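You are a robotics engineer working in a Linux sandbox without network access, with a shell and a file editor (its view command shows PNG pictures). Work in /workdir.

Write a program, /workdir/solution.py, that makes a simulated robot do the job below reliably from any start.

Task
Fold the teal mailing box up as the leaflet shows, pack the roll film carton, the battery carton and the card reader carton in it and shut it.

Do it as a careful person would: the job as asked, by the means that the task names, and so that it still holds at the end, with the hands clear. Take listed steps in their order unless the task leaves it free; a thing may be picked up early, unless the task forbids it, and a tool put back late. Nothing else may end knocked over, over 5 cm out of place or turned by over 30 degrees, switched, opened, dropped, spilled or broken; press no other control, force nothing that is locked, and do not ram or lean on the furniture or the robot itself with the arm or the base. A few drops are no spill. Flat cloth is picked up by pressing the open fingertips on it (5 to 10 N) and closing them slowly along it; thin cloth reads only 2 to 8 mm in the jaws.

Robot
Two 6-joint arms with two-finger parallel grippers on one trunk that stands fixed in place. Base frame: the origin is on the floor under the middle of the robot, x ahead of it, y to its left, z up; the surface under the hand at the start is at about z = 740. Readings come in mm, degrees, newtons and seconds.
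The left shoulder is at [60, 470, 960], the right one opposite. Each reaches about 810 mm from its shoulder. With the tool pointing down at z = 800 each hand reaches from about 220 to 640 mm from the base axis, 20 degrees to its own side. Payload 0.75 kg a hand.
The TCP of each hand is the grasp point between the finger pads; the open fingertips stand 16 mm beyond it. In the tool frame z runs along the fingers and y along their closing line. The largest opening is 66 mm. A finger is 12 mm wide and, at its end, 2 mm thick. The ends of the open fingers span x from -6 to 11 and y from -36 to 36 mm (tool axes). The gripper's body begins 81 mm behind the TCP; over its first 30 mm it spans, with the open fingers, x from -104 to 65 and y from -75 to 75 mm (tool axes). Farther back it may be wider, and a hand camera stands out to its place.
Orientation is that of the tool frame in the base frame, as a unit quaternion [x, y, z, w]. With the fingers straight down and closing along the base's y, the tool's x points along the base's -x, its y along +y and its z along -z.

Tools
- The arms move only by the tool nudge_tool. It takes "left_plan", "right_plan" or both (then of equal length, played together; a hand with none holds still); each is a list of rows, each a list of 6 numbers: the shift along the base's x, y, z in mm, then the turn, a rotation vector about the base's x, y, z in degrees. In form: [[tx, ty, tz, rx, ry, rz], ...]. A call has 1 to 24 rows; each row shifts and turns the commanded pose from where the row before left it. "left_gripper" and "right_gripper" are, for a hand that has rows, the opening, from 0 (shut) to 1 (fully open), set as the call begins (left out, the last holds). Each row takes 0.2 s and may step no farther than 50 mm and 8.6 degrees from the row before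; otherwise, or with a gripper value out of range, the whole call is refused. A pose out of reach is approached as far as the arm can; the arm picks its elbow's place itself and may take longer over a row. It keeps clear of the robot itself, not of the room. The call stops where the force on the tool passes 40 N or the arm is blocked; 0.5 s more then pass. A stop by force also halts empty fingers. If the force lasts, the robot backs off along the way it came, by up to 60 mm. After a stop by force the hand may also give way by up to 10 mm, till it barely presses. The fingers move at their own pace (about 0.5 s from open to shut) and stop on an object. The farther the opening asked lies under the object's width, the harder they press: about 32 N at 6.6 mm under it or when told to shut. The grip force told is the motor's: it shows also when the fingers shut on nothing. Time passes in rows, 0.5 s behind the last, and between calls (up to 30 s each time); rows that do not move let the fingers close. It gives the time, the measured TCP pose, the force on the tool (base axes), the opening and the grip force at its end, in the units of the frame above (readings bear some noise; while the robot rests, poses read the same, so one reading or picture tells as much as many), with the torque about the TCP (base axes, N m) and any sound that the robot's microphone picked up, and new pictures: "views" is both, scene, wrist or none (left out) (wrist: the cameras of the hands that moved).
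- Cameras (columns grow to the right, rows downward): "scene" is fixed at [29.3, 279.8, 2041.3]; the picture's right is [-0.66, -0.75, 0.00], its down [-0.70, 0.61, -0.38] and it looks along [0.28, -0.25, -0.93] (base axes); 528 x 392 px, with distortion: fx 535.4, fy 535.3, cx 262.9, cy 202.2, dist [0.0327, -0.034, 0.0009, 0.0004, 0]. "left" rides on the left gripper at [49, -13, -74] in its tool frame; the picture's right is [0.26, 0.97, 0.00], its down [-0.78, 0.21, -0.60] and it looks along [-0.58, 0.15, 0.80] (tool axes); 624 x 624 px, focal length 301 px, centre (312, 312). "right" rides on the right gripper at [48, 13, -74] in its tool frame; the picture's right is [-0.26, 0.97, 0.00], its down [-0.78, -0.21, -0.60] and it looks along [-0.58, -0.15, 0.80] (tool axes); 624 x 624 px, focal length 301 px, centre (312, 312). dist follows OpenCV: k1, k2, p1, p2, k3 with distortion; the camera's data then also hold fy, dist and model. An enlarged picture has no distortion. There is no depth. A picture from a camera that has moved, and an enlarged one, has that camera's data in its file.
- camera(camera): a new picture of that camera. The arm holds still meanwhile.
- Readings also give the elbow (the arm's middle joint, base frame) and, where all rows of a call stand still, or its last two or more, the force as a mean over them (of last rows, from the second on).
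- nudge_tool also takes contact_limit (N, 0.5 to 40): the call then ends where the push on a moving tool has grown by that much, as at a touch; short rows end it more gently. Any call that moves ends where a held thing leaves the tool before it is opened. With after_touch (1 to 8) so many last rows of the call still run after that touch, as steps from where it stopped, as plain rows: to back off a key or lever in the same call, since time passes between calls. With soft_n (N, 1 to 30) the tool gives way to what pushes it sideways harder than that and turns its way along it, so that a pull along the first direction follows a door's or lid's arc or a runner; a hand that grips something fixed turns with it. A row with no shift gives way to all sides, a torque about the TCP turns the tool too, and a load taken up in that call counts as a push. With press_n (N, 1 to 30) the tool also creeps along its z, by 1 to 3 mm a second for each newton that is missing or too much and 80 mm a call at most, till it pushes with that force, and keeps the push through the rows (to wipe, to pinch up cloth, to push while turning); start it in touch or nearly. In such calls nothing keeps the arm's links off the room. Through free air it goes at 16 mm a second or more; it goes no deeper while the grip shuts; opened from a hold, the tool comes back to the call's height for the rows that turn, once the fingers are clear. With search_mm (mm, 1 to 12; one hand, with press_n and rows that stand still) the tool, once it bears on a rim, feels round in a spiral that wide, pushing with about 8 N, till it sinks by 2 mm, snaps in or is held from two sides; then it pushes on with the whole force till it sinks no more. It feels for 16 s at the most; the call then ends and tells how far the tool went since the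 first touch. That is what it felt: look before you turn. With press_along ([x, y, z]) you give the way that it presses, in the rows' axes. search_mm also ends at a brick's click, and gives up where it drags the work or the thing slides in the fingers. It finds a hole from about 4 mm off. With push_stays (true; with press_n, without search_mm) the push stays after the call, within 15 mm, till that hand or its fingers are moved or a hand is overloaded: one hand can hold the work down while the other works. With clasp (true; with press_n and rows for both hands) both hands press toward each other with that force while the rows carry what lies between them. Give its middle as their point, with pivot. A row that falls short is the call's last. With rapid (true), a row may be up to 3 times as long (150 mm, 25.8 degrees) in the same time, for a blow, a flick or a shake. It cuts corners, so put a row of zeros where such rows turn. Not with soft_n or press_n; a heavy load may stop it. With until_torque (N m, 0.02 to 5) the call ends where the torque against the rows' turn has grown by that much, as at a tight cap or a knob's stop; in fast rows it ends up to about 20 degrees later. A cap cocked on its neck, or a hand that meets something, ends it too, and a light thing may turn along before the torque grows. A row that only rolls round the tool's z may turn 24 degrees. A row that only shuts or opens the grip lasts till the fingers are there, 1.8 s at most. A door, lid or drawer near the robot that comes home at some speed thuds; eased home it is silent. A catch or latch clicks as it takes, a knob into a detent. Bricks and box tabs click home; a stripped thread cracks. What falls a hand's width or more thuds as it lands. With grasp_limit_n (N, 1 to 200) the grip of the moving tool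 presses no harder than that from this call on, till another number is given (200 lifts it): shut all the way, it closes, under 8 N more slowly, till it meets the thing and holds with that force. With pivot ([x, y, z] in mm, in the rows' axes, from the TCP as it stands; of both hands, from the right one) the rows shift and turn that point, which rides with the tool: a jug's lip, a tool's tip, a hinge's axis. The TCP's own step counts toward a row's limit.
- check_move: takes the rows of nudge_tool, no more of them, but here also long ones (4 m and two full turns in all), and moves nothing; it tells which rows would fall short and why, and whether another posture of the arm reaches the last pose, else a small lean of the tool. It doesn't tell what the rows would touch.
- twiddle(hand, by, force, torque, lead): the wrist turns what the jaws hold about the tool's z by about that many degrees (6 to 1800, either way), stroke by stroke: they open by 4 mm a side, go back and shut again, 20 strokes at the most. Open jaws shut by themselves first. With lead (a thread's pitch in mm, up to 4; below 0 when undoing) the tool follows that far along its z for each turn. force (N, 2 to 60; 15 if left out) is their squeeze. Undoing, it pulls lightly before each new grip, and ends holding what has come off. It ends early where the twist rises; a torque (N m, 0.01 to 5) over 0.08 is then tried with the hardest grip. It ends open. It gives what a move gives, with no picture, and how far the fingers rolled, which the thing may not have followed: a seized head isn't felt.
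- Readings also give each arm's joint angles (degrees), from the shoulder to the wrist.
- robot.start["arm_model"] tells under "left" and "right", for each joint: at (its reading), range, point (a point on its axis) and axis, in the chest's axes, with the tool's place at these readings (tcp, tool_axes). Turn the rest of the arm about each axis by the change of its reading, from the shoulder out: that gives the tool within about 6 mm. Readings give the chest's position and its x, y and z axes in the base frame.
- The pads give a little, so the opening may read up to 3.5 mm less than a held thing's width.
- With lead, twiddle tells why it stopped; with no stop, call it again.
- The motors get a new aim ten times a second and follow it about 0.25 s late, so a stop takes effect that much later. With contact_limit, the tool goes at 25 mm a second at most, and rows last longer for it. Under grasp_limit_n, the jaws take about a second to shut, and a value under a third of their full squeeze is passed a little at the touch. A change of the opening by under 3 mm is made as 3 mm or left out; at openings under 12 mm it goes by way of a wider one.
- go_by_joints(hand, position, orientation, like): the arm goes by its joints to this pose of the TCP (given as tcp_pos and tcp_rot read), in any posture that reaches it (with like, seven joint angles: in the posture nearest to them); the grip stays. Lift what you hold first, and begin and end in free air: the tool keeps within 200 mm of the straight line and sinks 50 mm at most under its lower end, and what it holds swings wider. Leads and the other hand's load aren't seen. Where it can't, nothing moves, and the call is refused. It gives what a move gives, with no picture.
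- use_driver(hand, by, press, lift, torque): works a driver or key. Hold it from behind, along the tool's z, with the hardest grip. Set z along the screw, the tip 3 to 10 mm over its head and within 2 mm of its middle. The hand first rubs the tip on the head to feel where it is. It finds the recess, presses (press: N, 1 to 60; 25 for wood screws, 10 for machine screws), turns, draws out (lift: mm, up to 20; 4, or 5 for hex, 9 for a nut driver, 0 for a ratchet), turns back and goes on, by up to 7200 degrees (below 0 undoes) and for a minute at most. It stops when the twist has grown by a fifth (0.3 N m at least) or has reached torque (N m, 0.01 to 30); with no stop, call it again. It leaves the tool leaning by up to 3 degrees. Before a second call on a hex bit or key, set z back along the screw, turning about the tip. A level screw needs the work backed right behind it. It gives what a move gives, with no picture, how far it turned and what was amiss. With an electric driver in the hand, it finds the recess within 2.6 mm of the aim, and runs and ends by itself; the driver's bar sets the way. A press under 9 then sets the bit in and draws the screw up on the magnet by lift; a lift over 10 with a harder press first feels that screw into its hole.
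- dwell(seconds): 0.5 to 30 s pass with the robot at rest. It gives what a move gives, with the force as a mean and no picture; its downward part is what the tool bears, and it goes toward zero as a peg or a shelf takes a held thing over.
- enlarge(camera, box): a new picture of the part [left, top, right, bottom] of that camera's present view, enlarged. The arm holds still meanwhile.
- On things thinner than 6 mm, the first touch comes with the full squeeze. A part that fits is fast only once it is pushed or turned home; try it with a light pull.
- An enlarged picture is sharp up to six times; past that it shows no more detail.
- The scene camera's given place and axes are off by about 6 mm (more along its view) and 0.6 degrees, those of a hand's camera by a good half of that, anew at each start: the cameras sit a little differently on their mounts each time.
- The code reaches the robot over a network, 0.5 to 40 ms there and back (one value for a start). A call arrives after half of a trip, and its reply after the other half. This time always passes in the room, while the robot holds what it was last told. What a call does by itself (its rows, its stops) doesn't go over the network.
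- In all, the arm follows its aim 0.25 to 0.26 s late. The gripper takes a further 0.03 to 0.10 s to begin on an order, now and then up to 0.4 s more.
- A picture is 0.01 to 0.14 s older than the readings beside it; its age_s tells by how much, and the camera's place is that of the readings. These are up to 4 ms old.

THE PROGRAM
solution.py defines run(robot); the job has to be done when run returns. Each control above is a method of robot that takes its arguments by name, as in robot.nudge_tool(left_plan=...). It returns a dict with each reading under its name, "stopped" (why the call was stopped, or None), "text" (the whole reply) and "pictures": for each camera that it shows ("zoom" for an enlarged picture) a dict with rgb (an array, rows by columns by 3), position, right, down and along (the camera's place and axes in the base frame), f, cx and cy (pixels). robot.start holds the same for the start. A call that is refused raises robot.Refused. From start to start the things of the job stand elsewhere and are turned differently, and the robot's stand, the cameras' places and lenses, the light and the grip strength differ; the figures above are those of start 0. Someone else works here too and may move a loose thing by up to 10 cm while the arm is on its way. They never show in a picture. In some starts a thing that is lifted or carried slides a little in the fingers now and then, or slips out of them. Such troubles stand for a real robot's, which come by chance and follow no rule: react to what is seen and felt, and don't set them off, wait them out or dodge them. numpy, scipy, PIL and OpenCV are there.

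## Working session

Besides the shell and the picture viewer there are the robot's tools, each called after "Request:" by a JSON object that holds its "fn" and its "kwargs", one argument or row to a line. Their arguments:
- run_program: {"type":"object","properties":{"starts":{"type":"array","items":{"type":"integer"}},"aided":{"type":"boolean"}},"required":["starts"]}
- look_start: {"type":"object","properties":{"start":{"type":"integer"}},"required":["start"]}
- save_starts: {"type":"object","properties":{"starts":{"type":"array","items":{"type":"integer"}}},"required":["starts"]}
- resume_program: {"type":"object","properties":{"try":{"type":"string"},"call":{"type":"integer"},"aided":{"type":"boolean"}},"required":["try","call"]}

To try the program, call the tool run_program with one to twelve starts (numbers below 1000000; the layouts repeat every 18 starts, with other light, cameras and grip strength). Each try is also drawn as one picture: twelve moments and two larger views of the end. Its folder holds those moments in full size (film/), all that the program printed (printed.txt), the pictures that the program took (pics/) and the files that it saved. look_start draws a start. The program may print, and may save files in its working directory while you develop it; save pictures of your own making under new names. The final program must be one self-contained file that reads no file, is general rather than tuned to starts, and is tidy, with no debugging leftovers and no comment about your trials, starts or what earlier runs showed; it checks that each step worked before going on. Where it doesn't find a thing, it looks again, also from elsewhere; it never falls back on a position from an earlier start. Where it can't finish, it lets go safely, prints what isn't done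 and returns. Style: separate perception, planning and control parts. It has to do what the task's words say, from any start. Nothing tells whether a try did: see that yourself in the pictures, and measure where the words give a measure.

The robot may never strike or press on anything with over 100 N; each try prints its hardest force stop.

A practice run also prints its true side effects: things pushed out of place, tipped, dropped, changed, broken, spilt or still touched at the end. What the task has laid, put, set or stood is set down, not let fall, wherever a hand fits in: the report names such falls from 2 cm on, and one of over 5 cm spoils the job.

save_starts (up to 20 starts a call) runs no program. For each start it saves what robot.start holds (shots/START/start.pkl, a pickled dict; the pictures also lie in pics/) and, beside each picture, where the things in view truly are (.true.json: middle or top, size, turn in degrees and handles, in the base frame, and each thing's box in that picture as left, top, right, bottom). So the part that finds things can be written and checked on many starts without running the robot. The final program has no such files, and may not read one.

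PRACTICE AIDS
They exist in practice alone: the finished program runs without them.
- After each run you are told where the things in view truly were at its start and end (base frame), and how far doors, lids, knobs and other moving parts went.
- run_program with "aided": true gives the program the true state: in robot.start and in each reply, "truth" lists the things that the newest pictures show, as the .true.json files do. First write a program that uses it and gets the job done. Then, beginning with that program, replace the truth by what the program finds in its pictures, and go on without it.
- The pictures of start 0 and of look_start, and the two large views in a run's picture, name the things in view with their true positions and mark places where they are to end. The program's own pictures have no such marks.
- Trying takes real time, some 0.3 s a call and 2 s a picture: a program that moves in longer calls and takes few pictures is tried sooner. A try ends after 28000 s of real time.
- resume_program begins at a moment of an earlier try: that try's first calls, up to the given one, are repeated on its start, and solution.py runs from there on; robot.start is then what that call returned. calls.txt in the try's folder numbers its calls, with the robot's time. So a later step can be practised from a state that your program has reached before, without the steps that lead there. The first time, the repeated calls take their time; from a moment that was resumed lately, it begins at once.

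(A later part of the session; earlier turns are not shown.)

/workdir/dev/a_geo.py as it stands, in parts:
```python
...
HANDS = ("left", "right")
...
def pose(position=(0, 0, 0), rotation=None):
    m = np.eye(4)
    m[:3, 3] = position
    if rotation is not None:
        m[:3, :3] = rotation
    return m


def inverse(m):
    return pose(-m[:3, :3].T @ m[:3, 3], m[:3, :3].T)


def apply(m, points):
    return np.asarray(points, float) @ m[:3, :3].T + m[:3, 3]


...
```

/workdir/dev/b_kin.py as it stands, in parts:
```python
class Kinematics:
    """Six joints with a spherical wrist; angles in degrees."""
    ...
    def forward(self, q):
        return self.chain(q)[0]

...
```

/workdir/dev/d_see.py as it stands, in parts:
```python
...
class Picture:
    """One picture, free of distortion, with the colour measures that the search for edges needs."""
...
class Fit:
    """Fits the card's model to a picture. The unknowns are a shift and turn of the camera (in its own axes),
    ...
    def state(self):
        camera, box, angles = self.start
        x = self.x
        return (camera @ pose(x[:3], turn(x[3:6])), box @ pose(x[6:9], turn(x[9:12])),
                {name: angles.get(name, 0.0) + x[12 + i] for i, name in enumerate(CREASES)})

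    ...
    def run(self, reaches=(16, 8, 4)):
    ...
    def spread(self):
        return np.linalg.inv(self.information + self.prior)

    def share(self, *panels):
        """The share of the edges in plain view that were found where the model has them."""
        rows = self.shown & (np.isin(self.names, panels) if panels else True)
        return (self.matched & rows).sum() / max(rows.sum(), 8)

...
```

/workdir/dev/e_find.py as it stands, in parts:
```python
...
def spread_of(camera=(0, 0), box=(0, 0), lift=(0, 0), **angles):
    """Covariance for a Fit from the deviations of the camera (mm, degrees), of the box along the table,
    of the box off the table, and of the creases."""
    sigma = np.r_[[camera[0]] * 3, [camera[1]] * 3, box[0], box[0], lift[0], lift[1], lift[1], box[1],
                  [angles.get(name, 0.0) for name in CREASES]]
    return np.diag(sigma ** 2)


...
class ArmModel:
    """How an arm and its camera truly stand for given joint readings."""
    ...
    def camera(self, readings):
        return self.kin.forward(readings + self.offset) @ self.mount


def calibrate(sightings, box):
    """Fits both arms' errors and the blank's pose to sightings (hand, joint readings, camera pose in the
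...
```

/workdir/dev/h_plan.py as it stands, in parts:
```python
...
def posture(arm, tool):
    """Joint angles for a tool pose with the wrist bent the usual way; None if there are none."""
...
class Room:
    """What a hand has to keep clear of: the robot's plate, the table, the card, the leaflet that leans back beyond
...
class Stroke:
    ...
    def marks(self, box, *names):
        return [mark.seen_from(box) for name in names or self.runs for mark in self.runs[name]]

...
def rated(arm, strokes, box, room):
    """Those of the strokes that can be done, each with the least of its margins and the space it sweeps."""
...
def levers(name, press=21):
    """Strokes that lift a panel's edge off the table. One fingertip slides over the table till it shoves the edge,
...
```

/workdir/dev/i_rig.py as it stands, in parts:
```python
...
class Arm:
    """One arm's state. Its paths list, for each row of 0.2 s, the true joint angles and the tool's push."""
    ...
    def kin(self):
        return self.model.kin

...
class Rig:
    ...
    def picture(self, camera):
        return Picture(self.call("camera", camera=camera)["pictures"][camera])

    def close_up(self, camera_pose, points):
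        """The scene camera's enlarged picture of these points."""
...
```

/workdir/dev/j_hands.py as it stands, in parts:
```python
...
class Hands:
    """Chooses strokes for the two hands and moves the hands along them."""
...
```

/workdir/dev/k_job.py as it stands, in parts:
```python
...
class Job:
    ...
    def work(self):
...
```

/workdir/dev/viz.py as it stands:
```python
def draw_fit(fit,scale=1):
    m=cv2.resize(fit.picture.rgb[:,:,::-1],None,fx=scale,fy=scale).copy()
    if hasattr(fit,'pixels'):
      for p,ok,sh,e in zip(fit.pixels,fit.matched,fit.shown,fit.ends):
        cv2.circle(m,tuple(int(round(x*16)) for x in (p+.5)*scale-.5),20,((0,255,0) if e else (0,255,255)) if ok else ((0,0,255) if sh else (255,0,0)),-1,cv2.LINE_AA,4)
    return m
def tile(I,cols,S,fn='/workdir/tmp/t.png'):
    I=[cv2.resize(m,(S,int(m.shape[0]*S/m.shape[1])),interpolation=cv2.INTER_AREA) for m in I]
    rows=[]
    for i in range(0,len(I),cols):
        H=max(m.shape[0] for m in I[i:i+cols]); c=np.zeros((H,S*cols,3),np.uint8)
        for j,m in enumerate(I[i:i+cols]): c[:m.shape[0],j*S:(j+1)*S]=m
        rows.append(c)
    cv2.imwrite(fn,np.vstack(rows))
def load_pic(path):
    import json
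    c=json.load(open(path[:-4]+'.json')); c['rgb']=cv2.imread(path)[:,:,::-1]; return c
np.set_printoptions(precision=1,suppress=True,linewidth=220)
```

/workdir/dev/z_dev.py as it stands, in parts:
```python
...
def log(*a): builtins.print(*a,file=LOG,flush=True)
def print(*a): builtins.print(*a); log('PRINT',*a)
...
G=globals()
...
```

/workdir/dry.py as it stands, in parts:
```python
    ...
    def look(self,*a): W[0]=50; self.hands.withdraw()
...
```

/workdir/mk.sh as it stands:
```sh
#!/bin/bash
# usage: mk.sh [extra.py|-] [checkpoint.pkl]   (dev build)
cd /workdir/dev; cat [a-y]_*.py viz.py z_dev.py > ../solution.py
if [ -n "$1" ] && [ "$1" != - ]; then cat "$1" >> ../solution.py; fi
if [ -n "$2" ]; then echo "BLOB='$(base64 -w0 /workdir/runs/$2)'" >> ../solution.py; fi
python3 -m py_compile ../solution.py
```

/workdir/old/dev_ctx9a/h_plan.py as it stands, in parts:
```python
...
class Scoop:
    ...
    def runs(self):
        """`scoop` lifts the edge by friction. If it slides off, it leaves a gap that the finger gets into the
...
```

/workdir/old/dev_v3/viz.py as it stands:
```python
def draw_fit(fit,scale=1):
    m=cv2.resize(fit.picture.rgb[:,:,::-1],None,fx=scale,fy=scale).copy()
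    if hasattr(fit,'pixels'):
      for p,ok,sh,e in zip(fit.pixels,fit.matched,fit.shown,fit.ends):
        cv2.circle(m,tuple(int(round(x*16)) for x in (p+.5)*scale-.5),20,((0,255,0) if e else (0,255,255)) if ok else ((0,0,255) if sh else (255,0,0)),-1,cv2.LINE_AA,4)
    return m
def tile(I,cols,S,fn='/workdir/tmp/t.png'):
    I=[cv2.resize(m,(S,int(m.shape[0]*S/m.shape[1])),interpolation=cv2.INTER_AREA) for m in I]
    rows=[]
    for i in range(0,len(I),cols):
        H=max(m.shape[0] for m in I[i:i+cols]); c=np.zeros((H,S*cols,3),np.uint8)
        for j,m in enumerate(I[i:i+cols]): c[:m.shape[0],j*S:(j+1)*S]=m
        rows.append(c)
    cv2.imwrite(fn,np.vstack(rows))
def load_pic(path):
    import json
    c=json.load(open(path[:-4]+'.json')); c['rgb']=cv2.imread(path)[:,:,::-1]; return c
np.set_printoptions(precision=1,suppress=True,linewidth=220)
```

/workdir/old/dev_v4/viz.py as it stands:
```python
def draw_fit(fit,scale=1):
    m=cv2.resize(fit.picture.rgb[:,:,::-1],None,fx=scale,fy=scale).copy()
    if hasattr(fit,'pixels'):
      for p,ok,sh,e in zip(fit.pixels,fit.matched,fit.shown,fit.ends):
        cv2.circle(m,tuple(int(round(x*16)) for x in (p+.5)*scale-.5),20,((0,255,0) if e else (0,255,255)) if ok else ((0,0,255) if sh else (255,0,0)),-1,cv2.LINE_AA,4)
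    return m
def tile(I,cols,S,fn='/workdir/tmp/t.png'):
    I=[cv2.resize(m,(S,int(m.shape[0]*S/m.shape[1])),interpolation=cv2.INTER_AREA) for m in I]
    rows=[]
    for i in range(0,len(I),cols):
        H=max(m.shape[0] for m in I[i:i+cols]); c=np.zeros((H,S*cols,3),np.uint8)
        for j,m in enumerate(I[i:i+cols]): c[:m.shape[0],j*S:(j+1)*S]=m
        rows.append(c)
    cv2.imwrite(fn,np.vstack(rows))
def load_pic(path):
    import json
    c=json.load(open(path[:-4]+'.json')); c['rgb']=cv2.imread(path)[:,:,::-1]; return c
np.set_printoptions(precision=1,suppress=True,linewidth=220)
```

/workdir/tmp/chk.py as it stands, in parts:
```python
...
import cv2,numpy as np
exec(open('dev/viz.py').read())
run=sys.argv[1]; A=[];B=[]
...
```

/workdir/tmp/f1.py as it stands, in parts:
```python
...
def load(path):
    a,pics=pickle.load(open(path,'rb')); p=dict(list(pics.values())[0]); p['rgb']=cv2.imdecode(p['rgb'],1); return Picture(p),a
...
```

```bash
cd /workdir && grep -n "^==" runs/084_start80/log.txt | cut -c1-120 | head -70
```

```text
2:== #25 t=76 real=97 sliding the box 0 (array([308., 155.]), 7)
8:== #38 t=115 real=148 sliding the box 0 (array([308., 155.]), 7)
14:== #51 t=151 real=188 lifting the right side wall 1
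23:== #62 t=172 real=213 folding the right side wall 1
30:== #76 t=211 real=255 sliding the box 0 (array([395., 155.]), 7)
37:== #90 t=250 real=299 sliding the box 0 (array([395., 155.]), 7)
44:== #104 t=286 real=336 lifting the left side wall 1
54:== #115 t=308 real=361 lifting the left side wall 2
63:== #126 t=329 real=389 sliding the box 0 (array([395., 155.]), 7)
67:== #137 t=363 real=430 folding the left side wall 1
75:== #151 t=402 real=486 folding the left front ear 1
83:== #163 t=439 real=537 folding the left back ear 1
90:== #177 t=478 real=588 standing the left side wall 1
98:== #190 t=515 real=644 sliding the box 0 (array([315., 172.]), 0)
105:== #205 t=554 real=689 folding the right front ear 1
112:== #218 t=593 real=740 folding the right back ear 1
119:== #231 t=631 real=787 standing the right side wall 1
126:== #244 t=666 real=823 lifting the inner wall 1
135:== #255 t=690 real=853 sliding the box 0 (array([320., 110.]), -10)
141:== #268 t=725 real=893 creasing the inner wall 1
149:== #281 t=759 real=940 raising the front wall 1
158:== #295 t=797 real=990 locking the inner wall 1
201:== #353 t=905 real=1171 sliding the box 0 (array([335.,  50.]), 10)
209:== #363 t=935 real=1210 lifting the right wing 1
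218:== #374 t=955 real=1242 folding the right wing 1
225:== #388 t=996 real=1302 sliding the box 0 (array([345.,  60.]), -20)
233:== #398 t=1025 real=1338 lifting the left wing 1
243:== #409 t=1045 real=1369 sliding the box 0 (array([345.,  60.]), -20)
251:== #419 t=1072 real=1400 lifting the left wing 2
260:== #430 t=1093 real=1430 sliding the box 0 (array([345.,  60.]), -20)
268:== #440 t=1120 real=1458 folding the left wing 1
275:== #453 t=1158 real=1500 sliding the box 0 (array([330.,  43.]), 0)
283:== #463 t=1186 real=1528 lifting the lid flap 1
293:== #474 t=1205 real=1549 sliding the box 0 (array([330.,  43.]), 0)
301:== #484 t=1232 real=1577 lifting the lid flap 2
310:== #495 t=1251 real=1603 sliding the box 0 (array([330.,  43.]), 0)
318:== #505 t=1278 real=1632 folding the lid flap 1
325:== #518 t=1313 real=1670 squaring the right back ear 1
```

```bash
cd /workdir && grep -n "^==" runs/084_start77/log.txt | tail -12 | cut -c1-100; sed -n 395,403p runs/083_start77/calls.txt; cat > tmp/x_77.py <<'E'
def main(job):
    for a in job.arms.values(): a.adrift=True
    job.eyes.look()
    log(job.rig.reply.get('truth'))
    _p=Hands.perform
    def perform(self,hand,stroke,*runs,**k):
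        _p(self,hand,stroke,*runs,**k)
        if runs[0] in('shove','press','pinch'):
            self.rig.picture(hand); self.rig.close_up(job.eyes.scene,apply(job.world.box,[(-150,150,0),(-60,150,0),(-150,260,0),(-60,260,0)]))
    Hands.perform=perform
    G['STOP']=lambda job,what: what.startswith('folding') or job.tries[what]>2
    job.work()
E
```

```text
143:== #236 t=556 real=756 locking the inner wall 1
186:== #293 t=658 real=892 sliding the box 0 (array([335.,  50.]), 10)
194:== #303 t=681 real=921 lifting the right wing 1
203:== #314 t=702 real=949 folding the right wing 1
210:== #325 t=728 real=987 sliding the box 0 (array([345.,  60.]), -20)
218:== #333 t=747 real=1010 lifting the left wing 1
227:== #344 t=769 real=1039 folding the left wing 1
234:== #355 t=796 real=1075 sliding the box 0 (array([330.,  43.]), 0)
242:== #363 t=814 real=1101 lifting the lid flap 1
251:== #374 t=833 real=1139 sliding the box 0 (array([330.,  43.]), 0)
259:== #382 t=850 real=1166 folding the lid flap 1
266:== #393 t=873 real=1204 squaring the right back ear 1
395 870.4 s nudge_tool
396 871.3 s nudge_tool
397 872.6 s nudge_tool
398 876.8 s nudge_tool
399 877.7 s nudge_tool
400 879.5 s nudge_tool
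401 880.7 s nudge_tool
402 883.7 s nudge_tool
403 883.7 s enlarge
```

```bash
cd /workdir && grep enlarge runs/083_start77/calls.txt | awk '{printf "%s ",$1}'; echo; ls runs/083_start77/pics/*_zoom.png | sed 's/.*pics.//;s/_zoom.png//' | tr '\n' ' '; echo; head -5 runs/083_start77/calls.txt; cat runs/083_start77/pics/401_zoom.json | head -30 | tr '\n' ' '
```

```text
4 20 23 30 32 41 43 52 56 64 67 75 79 87 91 99 101 110 114 123 125 134 136 144 147 155 159 168 170 178 181 191 193 203 205 214 218 223 225 234 236 246 249 305 307 313 315 324 326 335 338 346 348 354 356 365 367 373 375 384 386 392 394 403 405 411 413 422 424 430 432 441 443 449 451 460 462 468 470 479 481 487 489 498 
004 027 032 041 044 055 057 069 074 083 087 096 101 110 115 124 127 137 142 152 154 164 167 176 179 188 193 202 205 213 217 228 230 241 243 252 257 262 264 274 276 287 290 349 351 358 360 369 371 381 384 392 394 401 403 412 414 421 423 432 434 440 443 452 454 460 462 472 474 480 482 491 494 500 502 511 513 519 522 531 533 539 541 550 
1 1.9 s go_by_joints
2 3.5 s go_by_joints
3 3.5 s camera
4 4.1 s enlarge
5 7.4 s nudge_tool
{"position": [10.2, 38.3, 1722.0], "right": [0.0389, -0.9992, 0.0], "down": [-0.9243, -0.036, -0.3799], "along": [0.3797, 0.0148, -0.925], "f": 1119.9, "cx": 373.1, "cy": 163.5, "age_s": 0.04}
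```

```bash
cd /workdir && ./mk.sh /workdir/tmp/x_77.py 084_start77/ck/333.pkl
```

```text
(no output)
```

Request:
{"fn": "resume_program", "kwargs": {
  "try": "083_start77",
  "call": 354,
  "aided": true
}}

```text
start 77: the program ran to its end; ended at 851 s after 45 calls; force stops 0; side effects: none; picture: runs/085_start77/film.png
truly, at the start (base frame, mm): teal mailing box middle [352.0, 77.0, 741.0], turned -2.0 degrees; roll film carton middle [536.0, -252.0, 762.0], turned 82.0 degrees; teal mailing box inside top [352.0, 79.0, 743.0], turned -2.0 degrees; battery carton middle [453.0, -230.0, 759.0], turned 73.0 degrees; card reader carton middle [369.0, -217.0, 758.0], turned 81.0 degrees; teal mailing box back wall middle [356.0, 176.0, 741.0], turned to -0.0 degrees (shut 90.0, open 0.0); teal mailing box left side middle [239.0, 82.0, 741.0], turned to -0.0 degrees (shut 90.0, open 0.0); teal mailing box left back ear middle [243.0, 180.0, 741.0], turned to 0.0 degrees (shut 90.0, open 0.0); teal mailing box front wall middle [348.0, -21.0, 741.0], turned to -0.0 degrees (shut 90.0, open 0.0); teal mailing box right side middle [465.0, 73.0, 741.0], turned to -0.0 degrees (shut 90.0, open 0.0); teal mailing box right back ear middle [469.0, 170.0, 741.0], turned to 0.0 degrees (shut 90.0, open 0.0); teal mailing box wall top middle [347.0, -51.0, 741.0], turned to -0.0 degrees (shut 90.0, open 0.0); teal mailing box lid middle [360.0, 269.0, 741.0], turned to 0.0 degrees (shut 90.0, open 0.0); teal mailing box left front ear middle [235.0, -15.0, 741.0], turned to -0.0 degrees (shut 90.0, open 0.0); teal mailing box right front ear middle [461.0, -25.0, 741.0], turned to -0.0 degrees (shut 90.0, open 0.0); teal mailing box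 left lid wing middle [258.0, 276.0, 741.0], turned to 0.0 degrees (shut 90.0, open 0.0)
truly, at the end (base frame, mm): teal mailing box middle [345.0, 56.0, 742.0], turned -20.0 degrees; roll film carton middle [536.0, -252.0, 762.0], turned 82.0 degrees; teal mailing box inside top [346.0, 58.0, 743.0], turned -20.0 degrees; battery carton middle [453.0, -230.0, 759.0], turned 73.0 degrees; card reader carton middle [369.0, -217.0, 758.0], turned 81.0 degrees; yellow plug middle [439.0, -451.0, 747.0], turned -90.0 degrees; green plug middle [447.0, -414.0, 746.0], turned -90.0 degrees; blue plug middle [449.0, 560.0, 746.0], turned -90.0 degrees; white plug middle [450.0, -380.0, 745.0], turned -90.0 degrees; red plug middle [449.0, 600.0, 746.0], turned -90.0 degrees; teal mailing box left lid wing middle [321.0, 273.0, 752.0], turned to 33.2 degrees (shut 90.0, open 0.0); teal mailing box lid flap middle [443.0, 318.0, 742.0], turned to 0.5 degrees (shut 90.0, open 0.0); teal mailing box lid middle [412.0, 235.0, 741.0], turned to 0.0 degrees (shut 90.0, open 0.0); mail order work board middle [453.0, -233.0, 744.0], turned 78.0 degrees; teal mailing box left back ear middle [317.0, 149.0, 769.0], turned to 72.8 degrees (shut 90.0, open 0.0); teal mailing box right lid wing middle [490.0, 209.0, 761.0], turned to 90.1 degrees (shut 90.0, open 0.0)
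truly, parts that move: teal mailing box back wall turns from 90 (shut) to 0 (open) degrees: -0 at the start, -1.3 to 0.5 on the way, -0 at the end; teal mailing box left side turns from 90 (shut) to 0 (open) degrees: -0 at the start, -0 to 141.9 on the way, 89 at the end; teal mailing box left back ear turns from 90 (shut) to 0 (open) degrees: 0 at the start, -13.1 to 145 on the way, 72.8 at the end; teal mailing box front wall turns from 90 (shut) to 0 (open) degrees: -0 at the start, -0.2 to 90.9 on the way, 89.5 at the end; teal mailing box right side turns from 90 (shut) to 0 (open) degrees: -0 at the start, -0 to 138.4 on the way, 89 at the end; teal mailing box right back ear turns from 90 (shut) to 0 (open) degrees: 0 at the start, -6.2 to 145.7 on the way, 72.8 at the end; teal mailing box wall top turns from 90 (shut) to 0 (open) degrees: -0 at the start, -0 to 87.3 on the way, 81.8 at the end; teal mailing box lid turns from 90 (shut) to 0 (open) degrees: 0 at the start, -0.2 to 0.1 on the way, 0 at the end
While lifting the left wing: the edge has slipped out of the fingers
```

```bash
cd /workdir && cut -c1-220 runs/085_start77/log.txt | grep -v "^\[{" ; ls runs/085_start77/pics; sed -n 218,227p runs/084_start77/log.txt | cut -c1-200
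```

```text
  #336 fit 0.86 as 0.03 box [345.4  62.5] -18.6 front=86 top=87 inner=93 sideL=88 earFL=90 earBL=73 sideR=90 wingR=91 earFR=90 earBR=74 | T 341 58 -19 earBL=73 wingR=90
== #336 t=792 real=982 lifting the left wing 1
  worth 15.2
  #339 shove L[-103 209 3] e[-7 -1 -0] F[-19 3 14] o55.4 T 341 58 -19 inner=96 earBL=73 earFL=90 sideL=89 earBR=73 wingR=90 sideR=89
  #342 press L[-96 210 2] e[-0 0 -0] F[-10 3 20] o53.6 T 341 58 -19 inner=96 earBL=73 earFL=90 sideL=89 earBR=73 wingR=90 sideR=89
  #345 pinch L[-96 210 3] e[-1 0 -0] F[-10 1 19] o51.6 T 341 59 -19 inner=96 earBL=73 earFL=90 sideL=89 earBR=73 wingR=90 sideR=89
  #348 lift L[-82 211 11] e[2 0 -11] F[-10 2 4] o6.4 T 347 57 -18 inner=96 earBL=73 earFL=90 wingL=12 sideL=89 earBR=73 wingR=90 sideR=89
  #349 ease L[-85 210 18] e[0 -0 -1] F[10 -3 -5] o0.0 T 347 57 -18 inner=96 earBL=73 earFL=90 wingL=12 sideL=89 earBR=73 wingR=90 sideR=89
  #350 back L[-100 210 27] e[1 0 1] F[7 -2 -5] o57.1 T 347 57 -18 earBL=73 earFL=90 wingL=12 sideL=89 earBR=73 wingR=90 sideR=89
PRINT While lifting the left wing: the edge has slipped out of the fingers
  #353 fit 0.86 as 0.03 box [351.5  61.3] -17.6 front=86 top=87 inner=93 sideL=88 wingL=11 earFL=90 earBL=73 sideR=90 wingR=91 earFR=90 earBR=74 | T 347 57 -18 earBL=73 wingL=12 wingR=90
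== #353 t=813 real=1016 lifting the left wing 2
  worth 15.2
  #356 shove L[-95 212 5] e[1 2 1] F[-6 1 3] o53.1 T 348 56 -19 earBL=73 earFL=90 wingL=12 sideL=89 earBR=73 wingR=90 sideR=89
  #359 press L[-96 210 3] e[0 -0 -0] F[-6 1 18] o53.1 T 349 55 -19 earBL=73 earFL=90 wingL=12 sideL=89 earBR=73 wingR=90 sideR=89
  #362 pinch L[-96 210 2] e[-1 -0 -1] F[-12 1 21] o52.2 T 348 55 -19 earBL=73 earFL=90 wingL=13 sideL=89 earBR=73 wingR=90 sideR=89
  #365 lift L[-83 209 20] e[0 -1 -2] F[-15 1 23] o39.1 T 355 53 -19 inner=96 earBL=73 earFL=90 wingL=66 sideL=89 earBR=73 wingR=90 sideR=89
  #366 ease L[-82 209 27] e[4 -1 7] F[4 -1 7] o24.6 T 355 53 -20 inner=96 earBL=73 earFL=90 wingL=70 sideL=89 earBR=73 wingR=90 sideR=89
  #367 back L[-100 211 27] e[1 1 1] F[8 -2 -5] o56.8 T 356 53 -20 earBL=73 earFL=90 wingL=33 sideL=89 earBR=73 wingR=90 sideR=89
  #370 fit 0.88 as 0.03 box [360.1  56.9] -19.5 front=86 top=87 inner=93 sideL=88 wingL=33 earFL=90 earBL=73 sideR=89 wingR=90 earFR=90 earBR=74 | T 356 53 -20 earBL=73 wingL=33 wingR=90
== #370 t=834 real=1052 sliding the box 0 (array([345.,  60.]), -20)
  worth 11.0
  worth 16.0
  #373 grip R[-1 -67 41] e[-1 1 2] F[1 3 3] o36.0 T 356 53 -20 front=90 inner=96 earBL=73 earFL=90 sideL=89 earBR=73 earFR=90 sideR=89 top=83
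  #374 grip R[-1 -67 40] e[-1 1 1] F[-2 -6 7] o9.0 T 356 54 -20 front=90 inner=97 earBL=73 earFL=90 sideL=89 earBR=73 earFR=90 sideR=89 top=83
  #375 slide R[-13 -69 39] e[3 1 1] F[3 16 -2] o9.0 T 345 56 -20 front=90 inner=97 earBL=73 earFL=90 sideL=89 earBR=73 earFR=90 sideR=89 top=83
  #376 ease R[-14 -70 75] e[1 0 -0] F[0 0 -4] o36.0 T 345 56 -20 front=90 inner=97 earBL=73 earFL=90 sideL=89 earBR=73 earFR=90 sideR=89 top=82
  #378 fit 0.87 as 0.03 box [349.4  60.2] -19.9 front=86 top=87 inner=93 sideL=88 wingL=33 earFL=90 earBL=74 sideR=90 wingR=90 earFR=90 earBR=73 | T 345 56 -20 earBL=73 wingL=33 wingR=90
== #378 t=851 real=1076 folding the left wing 1
end real s 1076 t 850.6 {'lifting the left wing': 2, 'folding the left wing': 1}
403_zoom.json
403_zoom.png
406_zoom.json
406_zoom.png
408_zoom.json
408_zoom.png
410_left.json
410_left.png
411_zoom.json
411_zoom.png
413_left.json
413_left.png
414_zoom.json
414_zoom.png
416_left.json
416_left.png
417_zoom.json
417_zoom.png
423_zoom.json
423_zoom.png
425_zoom.json
425_zoom.png
427_left.json
427_left.png
428_zoom.json
428_zoom.png
430_left.json
430_left.png
431_zoom.json
431_zoom.png
433_left.json
433_left.png
434_zoom.json
434_zoom.png
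441_zoom.json
441_zoom.png
443_zoom.json
443_zoom.png
449_zoom.json
449_zoom.png
== #333 t=747 real=1010 lifting the left wing 1
  worth 15.2
  #336 shove L[-102 211 4] e[-5 1 -0] F[-13 1 12] o54.2 T 340 57 -19 inner=93 earBL=73 earFL=90 sideL=89 earBR=72 wingR=91 sideR=89
  #337 press L[-96 211 3] e[0 0 -0] F[-5 -0 21] o55.7 T 340 57 -20 inner=93 earBL=73 earFL=90 sideL=89 earBR=72 wingR=91 sideR=89
  #338 pinch L[-96 211 3] e[-1 0 -0] F[-7 -0 23] o54.8 T 340 57 -19 inner=93 earBL=73 earFL=90 sideL=89 earBR=72 wingR=91 sideR=89
  #339 lift L[-83 209 21] e[1 -1 -1] F[-15 1 24] o41.2 T 347 54 -19 inner=93 earBL=73 earFL=90 wingL=48 sideL=89 earBR=72 wingR=91 sideR=89
  #340 ease L[-87 211 17] e[-1 1 -3] F[10 -2 -5] o6.7 T 347 54 -19 inner=93 earBL=73 earFL=90 wingL=18 sideL=89 earBR=72 wingR=91 sideR=89
  #341 back L[-100 211 26] e[1 1 1] F[8 -2 -4] o57.4 T 346 53 -21 earBL=73 earFL=90 wingL=15 sideL=89 earBR=72 wingR=91 sideR=89
  #344 fit 0.86 as 0.03 box [350.   56.9] -20.3 front=86 top=87 inner=93 sideL=88 wingL=15 earFL=90 earBL=73 sideR=90 wingR=91 earFR=90 earBR=73 | T 346 53 -21 earBL=73 wingL=15 wingR=91
== #344 t=769 real=1039 folding the left wing 1
```

```bash
cd /workdir && python3 - <<'E'
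import cv2,glob,numpy as np,json
exec(open('dev/viz.py').read())
P=['runs/083_start77/pics/403_zoom.png','runs/085_start77/pics/408_zoom.png','runs/083_start77/pics/423_zoom.png','runs/085_start77/pics/411_zoom.png','runs/085_start77/pics/410_left.png','runs/085_start77/pics/416_left.png']
L=[]
for p in P:
    m=cv2.imread(p); cv2.putText(m,p[5:8]+' '+p[-12:-4],(8,40),0,1.0,(0,0,255),2); L.append(m); print(p,m.shape,json.load(open(p[:-3]+'json')))
tile(L,3,620,'tmp/t.png')
E
cat dev/e_find.py | sed -n 1,132p | grep -n "def \|class "; sed -n '/^class ArmModel/,/^def best_fit/p' dev/*.py | head -120
```

```text
runs/083_start77/pics/403_zoom.png (393, 528, 3) {'position': [10.2, 38.3, 1722.0], 'right': [0.0389, -0.9992, 0.0], 'down': [-0.9243, -0.036, -0.3799], 'along': [0.3797, 0.0148, -0.925], 'f': 1115.6, 'cx': 375.8, 'cy': 162.6, 'age_s': 0.044}
runs/085_start77/pics/408_zoom.png (393, 528, 3) {'position': [10.2, 38.3, 1722.0], 'right': [0.0389, -0.9992, 0.0], 'down': [-0.9243, -0.036, -0.3799], 'along': [0.3797, 0.0148, -0.925], 'f': 1115.6, 'cx': 375.8, 'cy': 162.6, 'age_s': 0.03}
runs/083_start77/pics/423_zoom.png (393, 528, 3) {'position': [10.2, 38.3, 1722.0], 'right': [0.0389, -0.9992, 0.0], 'down': [-0.9243, -0.036, -0.3799], 'along': [0.3797, 0.0148, -0.925], 'f': 1119.9, 'cx': 373.1, 'cy': 166.6, 'age_s': 0.019}
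runs/085_start77/pics/411_zoom.png (393, 528, 3) {'position': [10.2, 38.3, 1722.0], 'right': [0.0389, -0.9992, 0.0], 'down': [-0.9243, -0.036, -0.3799], 'along': [0.3797, 0.0148, -0.925], 'f': 2844.8, 'cx': 915.8, 'cy': -25.3, 'age_s': 0.023}
runs/085_start77/pics/410_left.png (624, 624, 3) {'position': [309.3, 227.8, 821.5], 'right': [-0.9897, -0.0764, -0.1212], 'down': [-0.1408, 0.6741, 0.725], 'along': [0.0263, 0.7346, -0.6779], 'f': 301.3, 'cx': 312.0, 'cy': 312.0, 'age_s': 0.025}
runs/085_start77/pics/416_left.png (624, 624, 3) {'position': [311.7, 227.5, 820.7], 'right': [-0.9928, -0.0759, -0.0931], 'down': [-0.12, 0.6739, 0.729], 'along': [0.0075, 0.7349, -0.6781], 'f': 301.3, 'cx': 312.0, 'cy': 312.0, 'age_s': 0.025}
1:def silhouette(camera, box, angles, origin, scale, size):
13:def table_map(picture, camera, image, z, low, high, scale):
22:def search_box(picture, camera, shapes, z, yaws, scale=4.0, half=340.0):
40:def spread_of(camera=(0, 0), box=(0, 0), lift=(0, 0), **angles):
59:def best_fit(picture, camera, sureness, box, angles, creased, doubtful):
62:    def fitted(box, angles, slack, loose, reaches):
67:    def scores(fit, names):
72:    def rivals(fit, guesses, names):
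89:def nominal_mount(hand):
95:class ArmModel:
101:    def __init__(self, hand, errors=np.zeros(15)):
108:    def camera(self, readings):
112:def calibrate(sightings, box):
119:    def unpack(x):
123:    def misfits(x):
class ArmModel:
    """How an arm and its camera truly stand for given joint readings."""

    # How large the errors may be: the joints' offsets, the camera's shift and turn, and the shoulder's shift.
    PRIOR = np.r_[0.7, 0.5, 0.5, 3, 3, 3, [3] * 3, [0.3] * 3, 3, 3, 1.5]

    def __init__(self, hand, errors=np.zeros(15)):
        self.errors = errors
        self.offset = errors[:6]
        self.mount = nominal_mount(hand) @ pose(errors[6:9], turn(errors[9:12]))
        self.kin = Kinematics(hand)
        self.kin.shoulder = self.kin.shoulder + errors[12:]

    def camera(self, readings):
        return self.kin.forward(readings + self.offset) @ self.mount


def calibrate(sightings, box):
    """Fits both arms' errors and the blank's pose to sightings (hand, joint readings, camera pose in the
    blank's frame, its covariance). Returns the arms' models and the blank's pose."""
    noise = np.diag(vec(0.3, 0.3, 0.3, 0.07, 0.07, 0.07) ** 2)
    weights = [np.linalg.cholesky(np.linalg.inv(0.1 * s[3] + noise)).T for s in sightings]
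    prior = np.r_[ArmModel.PRIOR, ArmModel.PRIOR, 15, 15, 2, 3]

    def unpack(x):
        models = {hand: ArmModel(hand, x[15 * i:15 * i + 15]) for i, hand in enumerate(HANDS)}
        return models, box @ pose(x[30:33], turn(EZ * x[33]))

    def misfits(x):
        models, blank = unpack(x)
        gaps = [inverse(blank @ seen) @ models[hand].camera(readings) for hand, readings, seen, _ in sightings]
        return np.array([w @ np.r_[gap[:3, 3], rotvec(gap)] for w, gap in zip(weights, gaps)])

    x = least_squares(lambda x: np.r_[misfits(x).ravel(), x / prior], np.zeros(len(prior)), x_scale=prior,
                      loss="soft_l1", f_scale=2.0, ftol=1e-4).x
    return unpack(x)


CARTONS = {"roll film": (75.0, 28.0, 28.0), "battery": (60.0, 42.0, 22.0), "card reader": (68.0, 38.0, 20.0)}
BOARD = 8.0  # the thickness of the board on which the cartons lie
CLEAR, FAINT = 0.65, 0.45  # a carton that shows more clearly is surely there, one that shows more faintly is not


class Carton:
    """A carton as seen: the pose of the middle of its bottom, its size as it lies, and how clearly it showed."""

    def __init__(self, name, place, size, clearness):
        self.name, self.place, self.size, self.clearness = name, place, vec(*size), clearness

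    def seen_from(self, frame):
        return Carton(self.name, frame @ self.place, self.size, self.clearness)

    def corners(self):
        return apply(self.place, [self.size * corner for corner in product((-0.5, 0.5), (-0.5, 0.5), (0, 1))])

    def overlaps(self, other):
        """Whether, seen from above, more than its rim lies over another carton."""
        core = np.array(list(product(*[np.linspace(-1, 1, 9)] * 2, [0]))) * (self.size / 2 - 3)
        return (np.abs(apply(inverse(other.place) @ self.place, core)[:, :2]) < other.size[:2] / 2).all(1).any()


def soft_fall(inner, outer):
    fall = np.clip(inner - outer, -0.3, 0.8)
    return np.sign(fall) * np.sqrt(np.abs(fall))


def weakest_counts(sides):
    return (np.min(sides, 0) + np.mean(sides, 0)) / 2


class CartonSearch:
    """Looks for one carton (purple, orange or white) near a point in a picture. `colour` tells how much each pixel
    has of the carton's colour, its print left out, and `own` whether it can be of that colour at all. The white
    carton's sides may lie in shade, so its outline is that of its top; the others' includes the sides in view."""

    def __init__(self, picture, camera, name, point):
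        self.picture, self.camera, self.name, self.level = picture, camera, name, point[2]
        r, g, b = cv2.split(cv2.GaussianBlur(np.log(picture.rgb.astype(np.float32) + 15), (0, 0), 0.6))
        magenta, self.grey, self.sides_show = (r + b) / 2 - g, (r + g + b) / 3, name != "card reader"
        if name == "roll film":
            colour, self.own = 2 * np.clip(magenta, 0, 0.3), magenta > 0.09
        elif name == "battery":
            colour, self.own = 0.8 * np.clip(np.minimum(r - b, 3 * (r - g)), 0.1, 1.1), (r - b > 0.55) & (r - g > 0.2)
        else:
            colour = 1.5 * (np.minimum(g, b) - 0.5 * np.abs(r - b))
            self.own = (np.abs(magenta) < 0.07) & (np.abs(r - b) < 0.35) & (self.grey > 4.4)
        pixels_per_mm = picture.f / np.linalg.norm(point - camera[:3, 3])
        self.colour = cv2.morphologyEx(colour, cv2.MORPH_CLOSE, disc(round(2 * pixels_per_mm + 0.4)))

    def at(self, image, points):
        return self.picture.sample(image, self.picture.project(self.camera, points))

    def scan(self, size, low, high, cell=3.0):
        """Places (x, y, yaw) between two corners of the table at which the colour falls off across all four sides
        of the carton's outline, the best first."""
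        half = np.linalg.norm(high - low) / 2 + size[0]
        grid = np.stack(np.meshgrid(*[np.arange(-half, half, cell)] * 2, [0.0], indexing="ij"), -1)[:, :, 0]
        cells, found = [round(0.8 * side / cell) | 1 for side in size[:2]], []
        for yaw in range(0, 180, 9):
            frame = flat_pose(*(low + high) / 2, yaw, self.level)
            points, eye = apply(frame, grid), apply(inverse(frame), self.camera[:3, 3])
            bottom, top = (self.at(self.colour, points + z * EZ) for z in (0, size[2]))
            sides = []
            for k, sign in product((0, 1), (-1, 1)):
                in_view = (sign * (eye[k] - grid[..., k]) > size[k] / 2) & self.sides_show
                shifts = [-sign * round((size[k] / 2 + gap) / cell) for gap in (-4.5, 4.5)]
                upper, lower = (cv2.blur(soft_fall(*(np.roll(image, n, k) for n in shifts)),
                                         (cells[1 - k], 1)[::1 - 2 * k]) for image in (top, bottom))
                sides.append(np.where(in_view, np.maximum(upper, lower), upper))
            wanted = ((points[..., :2] > low) & (points[..., :2] < high)).all(-1)
            wanted &= self.picture.holds(self.picture.project(self.camera, points))
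            wanted &= cv2.blur(self.at(self.own, points + size[2] * EZ), cells[::-1]) > 0.5
            scores = np.where(wanted, weakest_counts(sides), -1)
            found.append((scores.max(), np.r_[points.reshape(-1, 3)[scores.argmax(), :2], yaw]))
        return [place for _, place in sorted(found, key=lambda entry: -entry[0])]

    def contrast(self, size, places, gap):
        """The measure of `scan` at any places (x, y, yaw), taken this far (mm) to both sides of the outline."""
        c, s = cosd(places[:, 2]), sind(places[:, 2])
        axes = np.stack([np.c_[c, s], np.c_[-s, c]])
```

View /workdir/tmp/t.png

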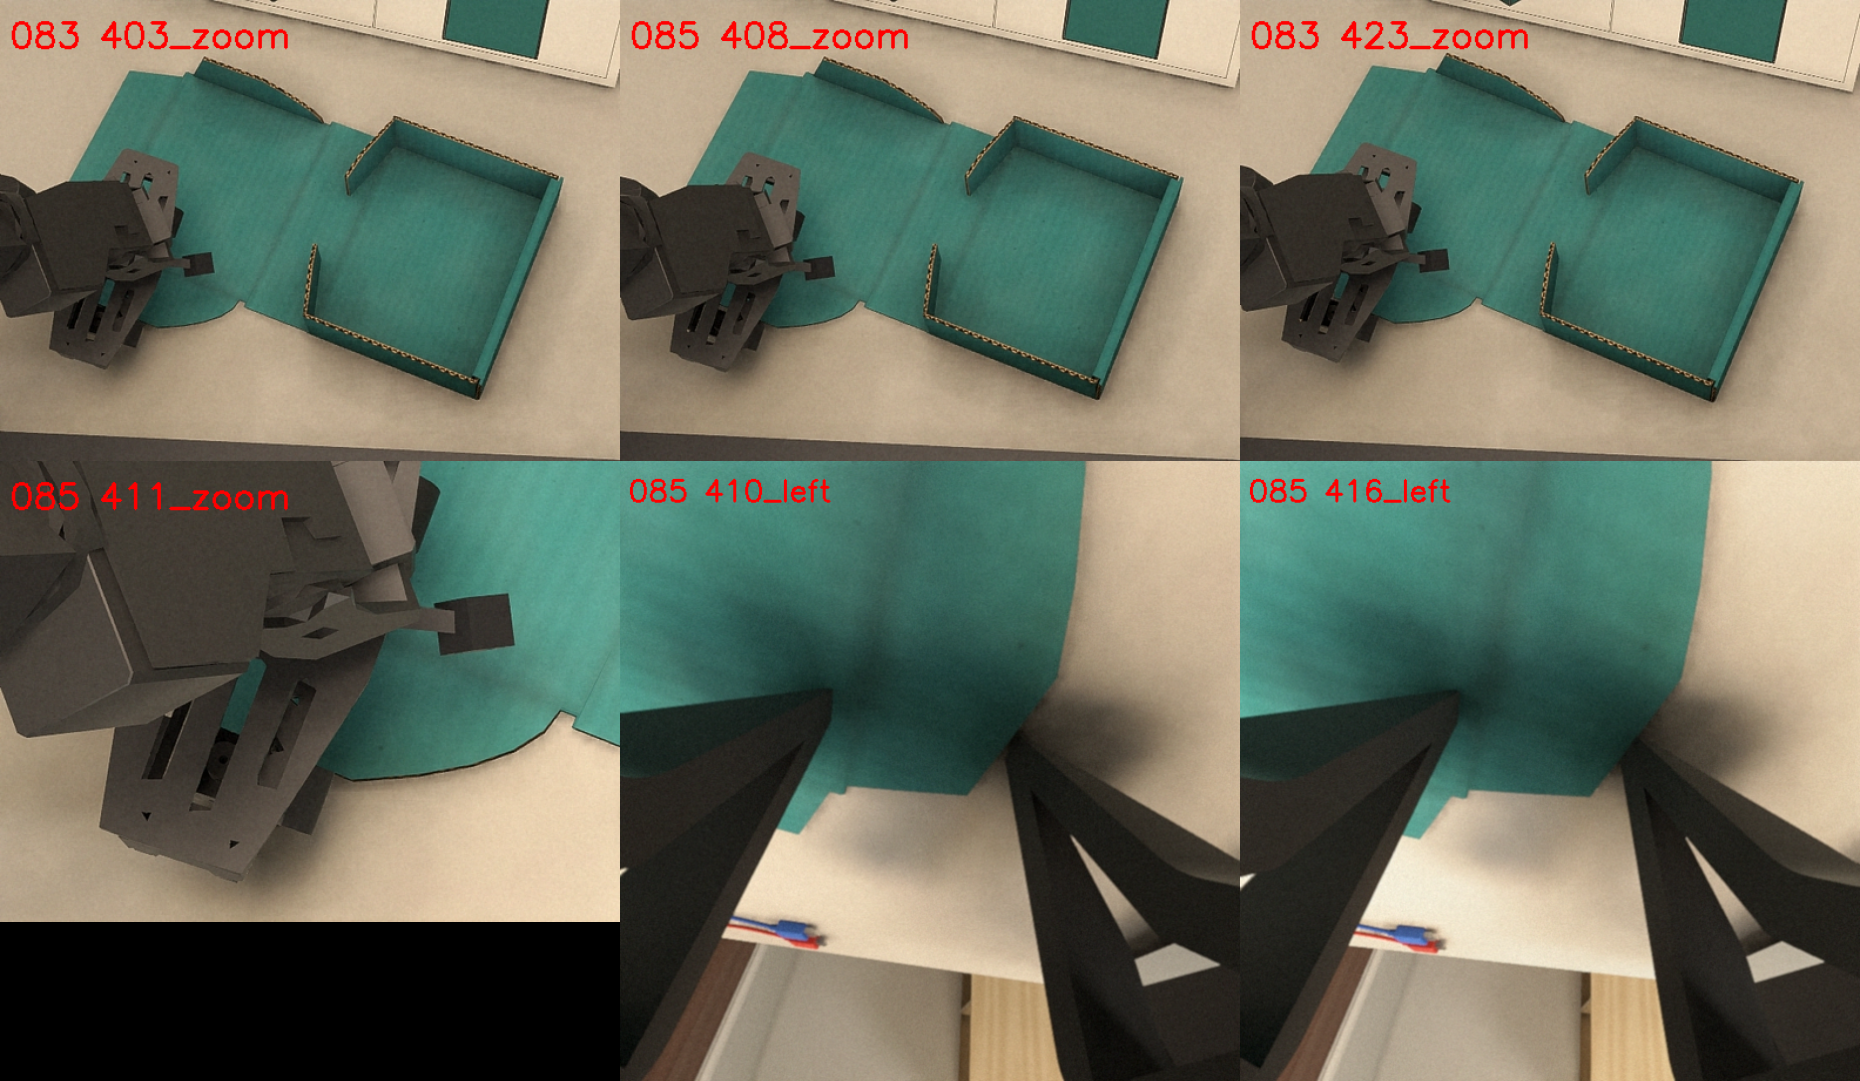

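```bash
cd /workdir && cat dev/d_see.py | sed -n 1,60p; cat > tmp/recal.py <<'E'
import sys,glob,pickle,json,re
src=''.join(open(f).read() for f in sorted(glob.glob('dev/[a-y]_*.py'))); exec(src)
np.set_printoptions(precision=2,suppress=True,linewidth=200)
def load(p):
    d=json.load(open(p[:-3]+'json')); d['rgb']=cv2.imread(p)[...,::-1].copy(); return d
C=pickle.load(open('runs/084_start77/log.pkl','rb'))
mount={}
for name,kw,r,_ in C[:25]:
    for h in HANDS:
        if h in r.get('pictures',{}) and h not in mount:
            p=dict(r['pictures'][h]); p['rgb']=cv2.imdecode(p['rgb'],1)
            told=pose(r[h+'_tcp_pos'],Rotation.from_quat(r[h+'_tcp_rot']).as_matrix()); mount[h]=inverse(told)@Picture(p).told_pose
ck=pickle.load(open('runs/084_start77/ck/333.pkl','rb')); ck0=pickle.load(open(sorted(glob.glob('runs/084_start77/ck/*.pkl'))[0],'rb'))
res={}
for run in('083','084'):
    P=sorted(p for p in glob.glob(f'runs/{run}_start77/pics/0[0-2]*.png') if p[:-4].split('_')[-1] in HANDS and '000_' not in p)
    box=ck0['world']['box']; S=[]
    for p in P:
        h=p[:-4].split('_')[-1]; pic=Picture(load(p)); K=Kinematics(h); tool=pic.told_pose@inverse(mount[h])
        arm=Arm(h); q=posture(arm,tool); m=ArmModel(h,ck['arms'][h]['errors'])
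        fit=Fit(pic,m.camera(q),box,{},spread_of(camera=(8,4))).run((16,8,4))
        print(run,p[-13:],round(fit.share(),2),(inverse(m.camera(q))@fit.state()[0])[:3,3])
        if fit.share()>0.7: S.append((h,q,inverse(box)@fit.state()[0],fit.spread()[:6,:6]))
    res[run]=calibrate(S,box)
res['ck']=({h:ArmModel(h,ck['arms'][h]['errors']) for h in HANDS},ck0['world']['box'])
arm=Arm('left'); arm.model=res['ck'][0]['left']; B=ck['world']['box']
for s in levers('wingL'):
    if rated(arm,[s],B,Room(B,ck['world']['angles'])): break
q=posture(arm,s.marks(B,'shove')[-1].tool)-arm.model.offset
for k,(m,b) in res.items():
    T=m['left'].kin.forward(q+m['left'].offset); print(k,b[:3,3],m['left'].errors,[apply(inverse(B@pose((0,0,b[2,3]-B[2,3])))@T,(3,y,16)) for y in(-26,26)])
E
python3 tmp/recal.py
```

```text
# ----------------------------------------------------------------------------------------------------------------------
# Perception: fitting the box and the cartons to pictures
# ----------------------------------------------------------------------------------------------------------------------

class Picture:
    """One picture, free of distortion, with the colour measures that the search for edges needs."""

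    def __init__(self, data):
        rgb = np.ascontiguousarray(data["rgb"])
        self.f, self.cx, self.cy = data["f"], data["cx"] - 0.5, data["cy"] - 0.5
        if data.get("dist") is not None:
            matrix = np.array([[self.f, 0, self.cx], [0, self.f, self.cy], [0, 0, 1]])
            rgb = cv2.undistort(rgb, matrix, np.array(data["dist"], float))
        axes = np.stack([data["right"], data["down"], data["along"]], 1)
        self.told_pose = pose(data["position"], Rotation.from_matrix(axes).as_matrix())
        self.rgb = rgb
        self.height, self.width = rgb.shape[:2]
        smooth = cv2.GaussianBlur(rgb.astype(np.float32), (0, 0), 0.7)
        r, g, b = cv2.split(smooth)
        self.grey = (r + g + b) / 3
        self.chroma = (g + b) / 2 - r
        self.tealness = self.chroma / (self.grey + 12)
        self.teal = self.tealness > 0.25
        self.card = cv2.morphologyEx(self.teal.astype(np.uint8), cv2.MORPH_CLOSE, disc(4))
        self.card_grey = np.percentile(self.grey[self.teal], 70) if self.teal.any() else 100.0
        dark = (self.tealness < 0.2) & (self.grey < 0.95 * self.card_grey)
        bulk = cv2.morphologyEx(dark.astype(np.uint8), cv2.MORPH_OPEN, disc(6))
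        self.hidden = cv2.dilate(bulk, disc(3)) > 0

    def project(self, camera, points):
        p = apply(inverse(camera), points)
        depth = np.maximum(p[..., 2], 1e-3)
        return np.stack([self.cx + self.f * p[..., 0] / depth, self.cy + self.f * p[..., 1] / depth], -1)

    def holds(self, pixels, border=3):
        return ((pixels[..., 0] > border) & (pixels[..., 0] < self.width - 1 - border)
                & (pixels[..., 1] > border) & (pixels[..., 1] < self.height - 1 - border))

    @staticmethod
    def sample(image, pixels):
        grid = np.atleast_2d(pixels[..., 0]).astype(np.float32), np.atleast_2d(pixels[..., 1]).astype(np.float32)
        values = cv2.remap(image.astype(np.float32), *grid, cv2.INTER_LINEAR, borderMode=cv2.BORDER_REPLICATE)
        return values.reshape(pixels.shape[:-1])


def disc(radius):
    return cv2.getStructuringElement(cv2.MORPH_ELLIPSE, (2 * radius + 1, 2 * radius + 1))


def first_card(poses, eye, points):
    """For the rays from the eye through the points: the fraction of the way at which each meets card first."""
    nearest = np.full(len(points), np.inf)
    for name, m in poses.items():
        back = inverse(m)
        e, p = apply(back, eye), apply(back, points)
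        face = CARD if e[2] > CARD / 2 else 0.0
        s = (face - e[2]) / (p[:, 2] - e[2] + 1e-9)
        at = e[:2] + s[:, None] * (p[:, :2] - e[:2])
        outline = PANELS[name][3]
        near = np.flatnonzero((s > 0) & (at > outline.min(0)).all(1) & (at < outline.max(0)).all(1))
083 /005_left.png 0.96 [ 0.29  0.45 -0.47]
083 /006_left.png 0.92 [-0.44  0.59  0.1 ]
083 /008_left.png 0.82 [ 0.83  0.39 -0.14]
083 /009_left.png 0.86 [ 0.5  -0.65 -0.08]
083 /011_left.png 0.88 [-0.31  0.04  0.21]
083 /012_left.png 0.92 [-1.09 -0.41 -0.28]
083 015_right.png 0.9 [-0.53  0.05 -0.23]
083 017_right.png 0.88 [-0.52  0.19  0.09]
083 018_right.png 0.83 [ 0.39 -0.57 -0.3 ]
083 020_right.png 0.93 [ 0.09 -1.51 -0.41]
083 021_right.png 0.96 [-0.14 -0.84  0.47]
083 023_right.png 0.95 [-0.15 -0.75 -0.21]
083 024_right.png 0.95 [-0.77  0.15  0.41]
084 /005_left.png 0.95 [ 0.18  0.55 -0.25]
084 /006_left.png 0.93 [-0.71  0.83  0.02]
084 /008_left.png 0.82 [0.59 0.32 0.04]
084 /009_left.png 0.86 [ 0.17 -0.53 -0.2 ]
084 /011_left.png 0.88 [-0.16 -0.11  0.17]
084 /012_left.png 0.92 [-0.94 -0.26 -0.01]
084 015_right.png 0.89 [-0.63  0.34 -0.31]
084 017_right.png 0.88 [-0.68  0.23 -0.11]
084 018_right.png 0.83 [ 0.72 -0.61 -0.13]
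084 020_right.png 0.93 [ 0.03 -1.57 -0.26]
084 021_right.png 0.97 [-0.18 -0.79  0.43]
084 023_right.png 0.96 [-0.12 -0.52 -0.27]
084 024_right.png 0.95 [-0.77  0.07  0.38]
083 [354.73  82.74 739.26] [-0.3  -0.28  0.66 -1.18 -0.7  -3.07  1.76 -3.22  8.28 -0.34  0.07  0.06 -0.02 -0.15  0.17] [array([-70.37, 207.27,   5.61]), array([-122.18,  207.26,    1.12])]
084 [354.58  82.48 739.52] [-0.25 -0.28  0.66 -1.17 -0.69 -3.03  1.57 -2.96  8.34 -0.36  0.07  0.07 -0.06 -0.08  0.21] [array([-70.52, 207.06,   5.4 ]), array([-122.32,  207.05,    0.91])]
ck [355.61  81.94 739.48] [-0.24 -0.18  0.49 -1.14 -0.67 -3.07  1.81 -2.61  8.73 -0.38  0.14  0.12  0.01  0.5  -0.22] [array([-69.7 , 207.25,   4.96]), array([-121.5 ,  207.25,    0.42])]
```

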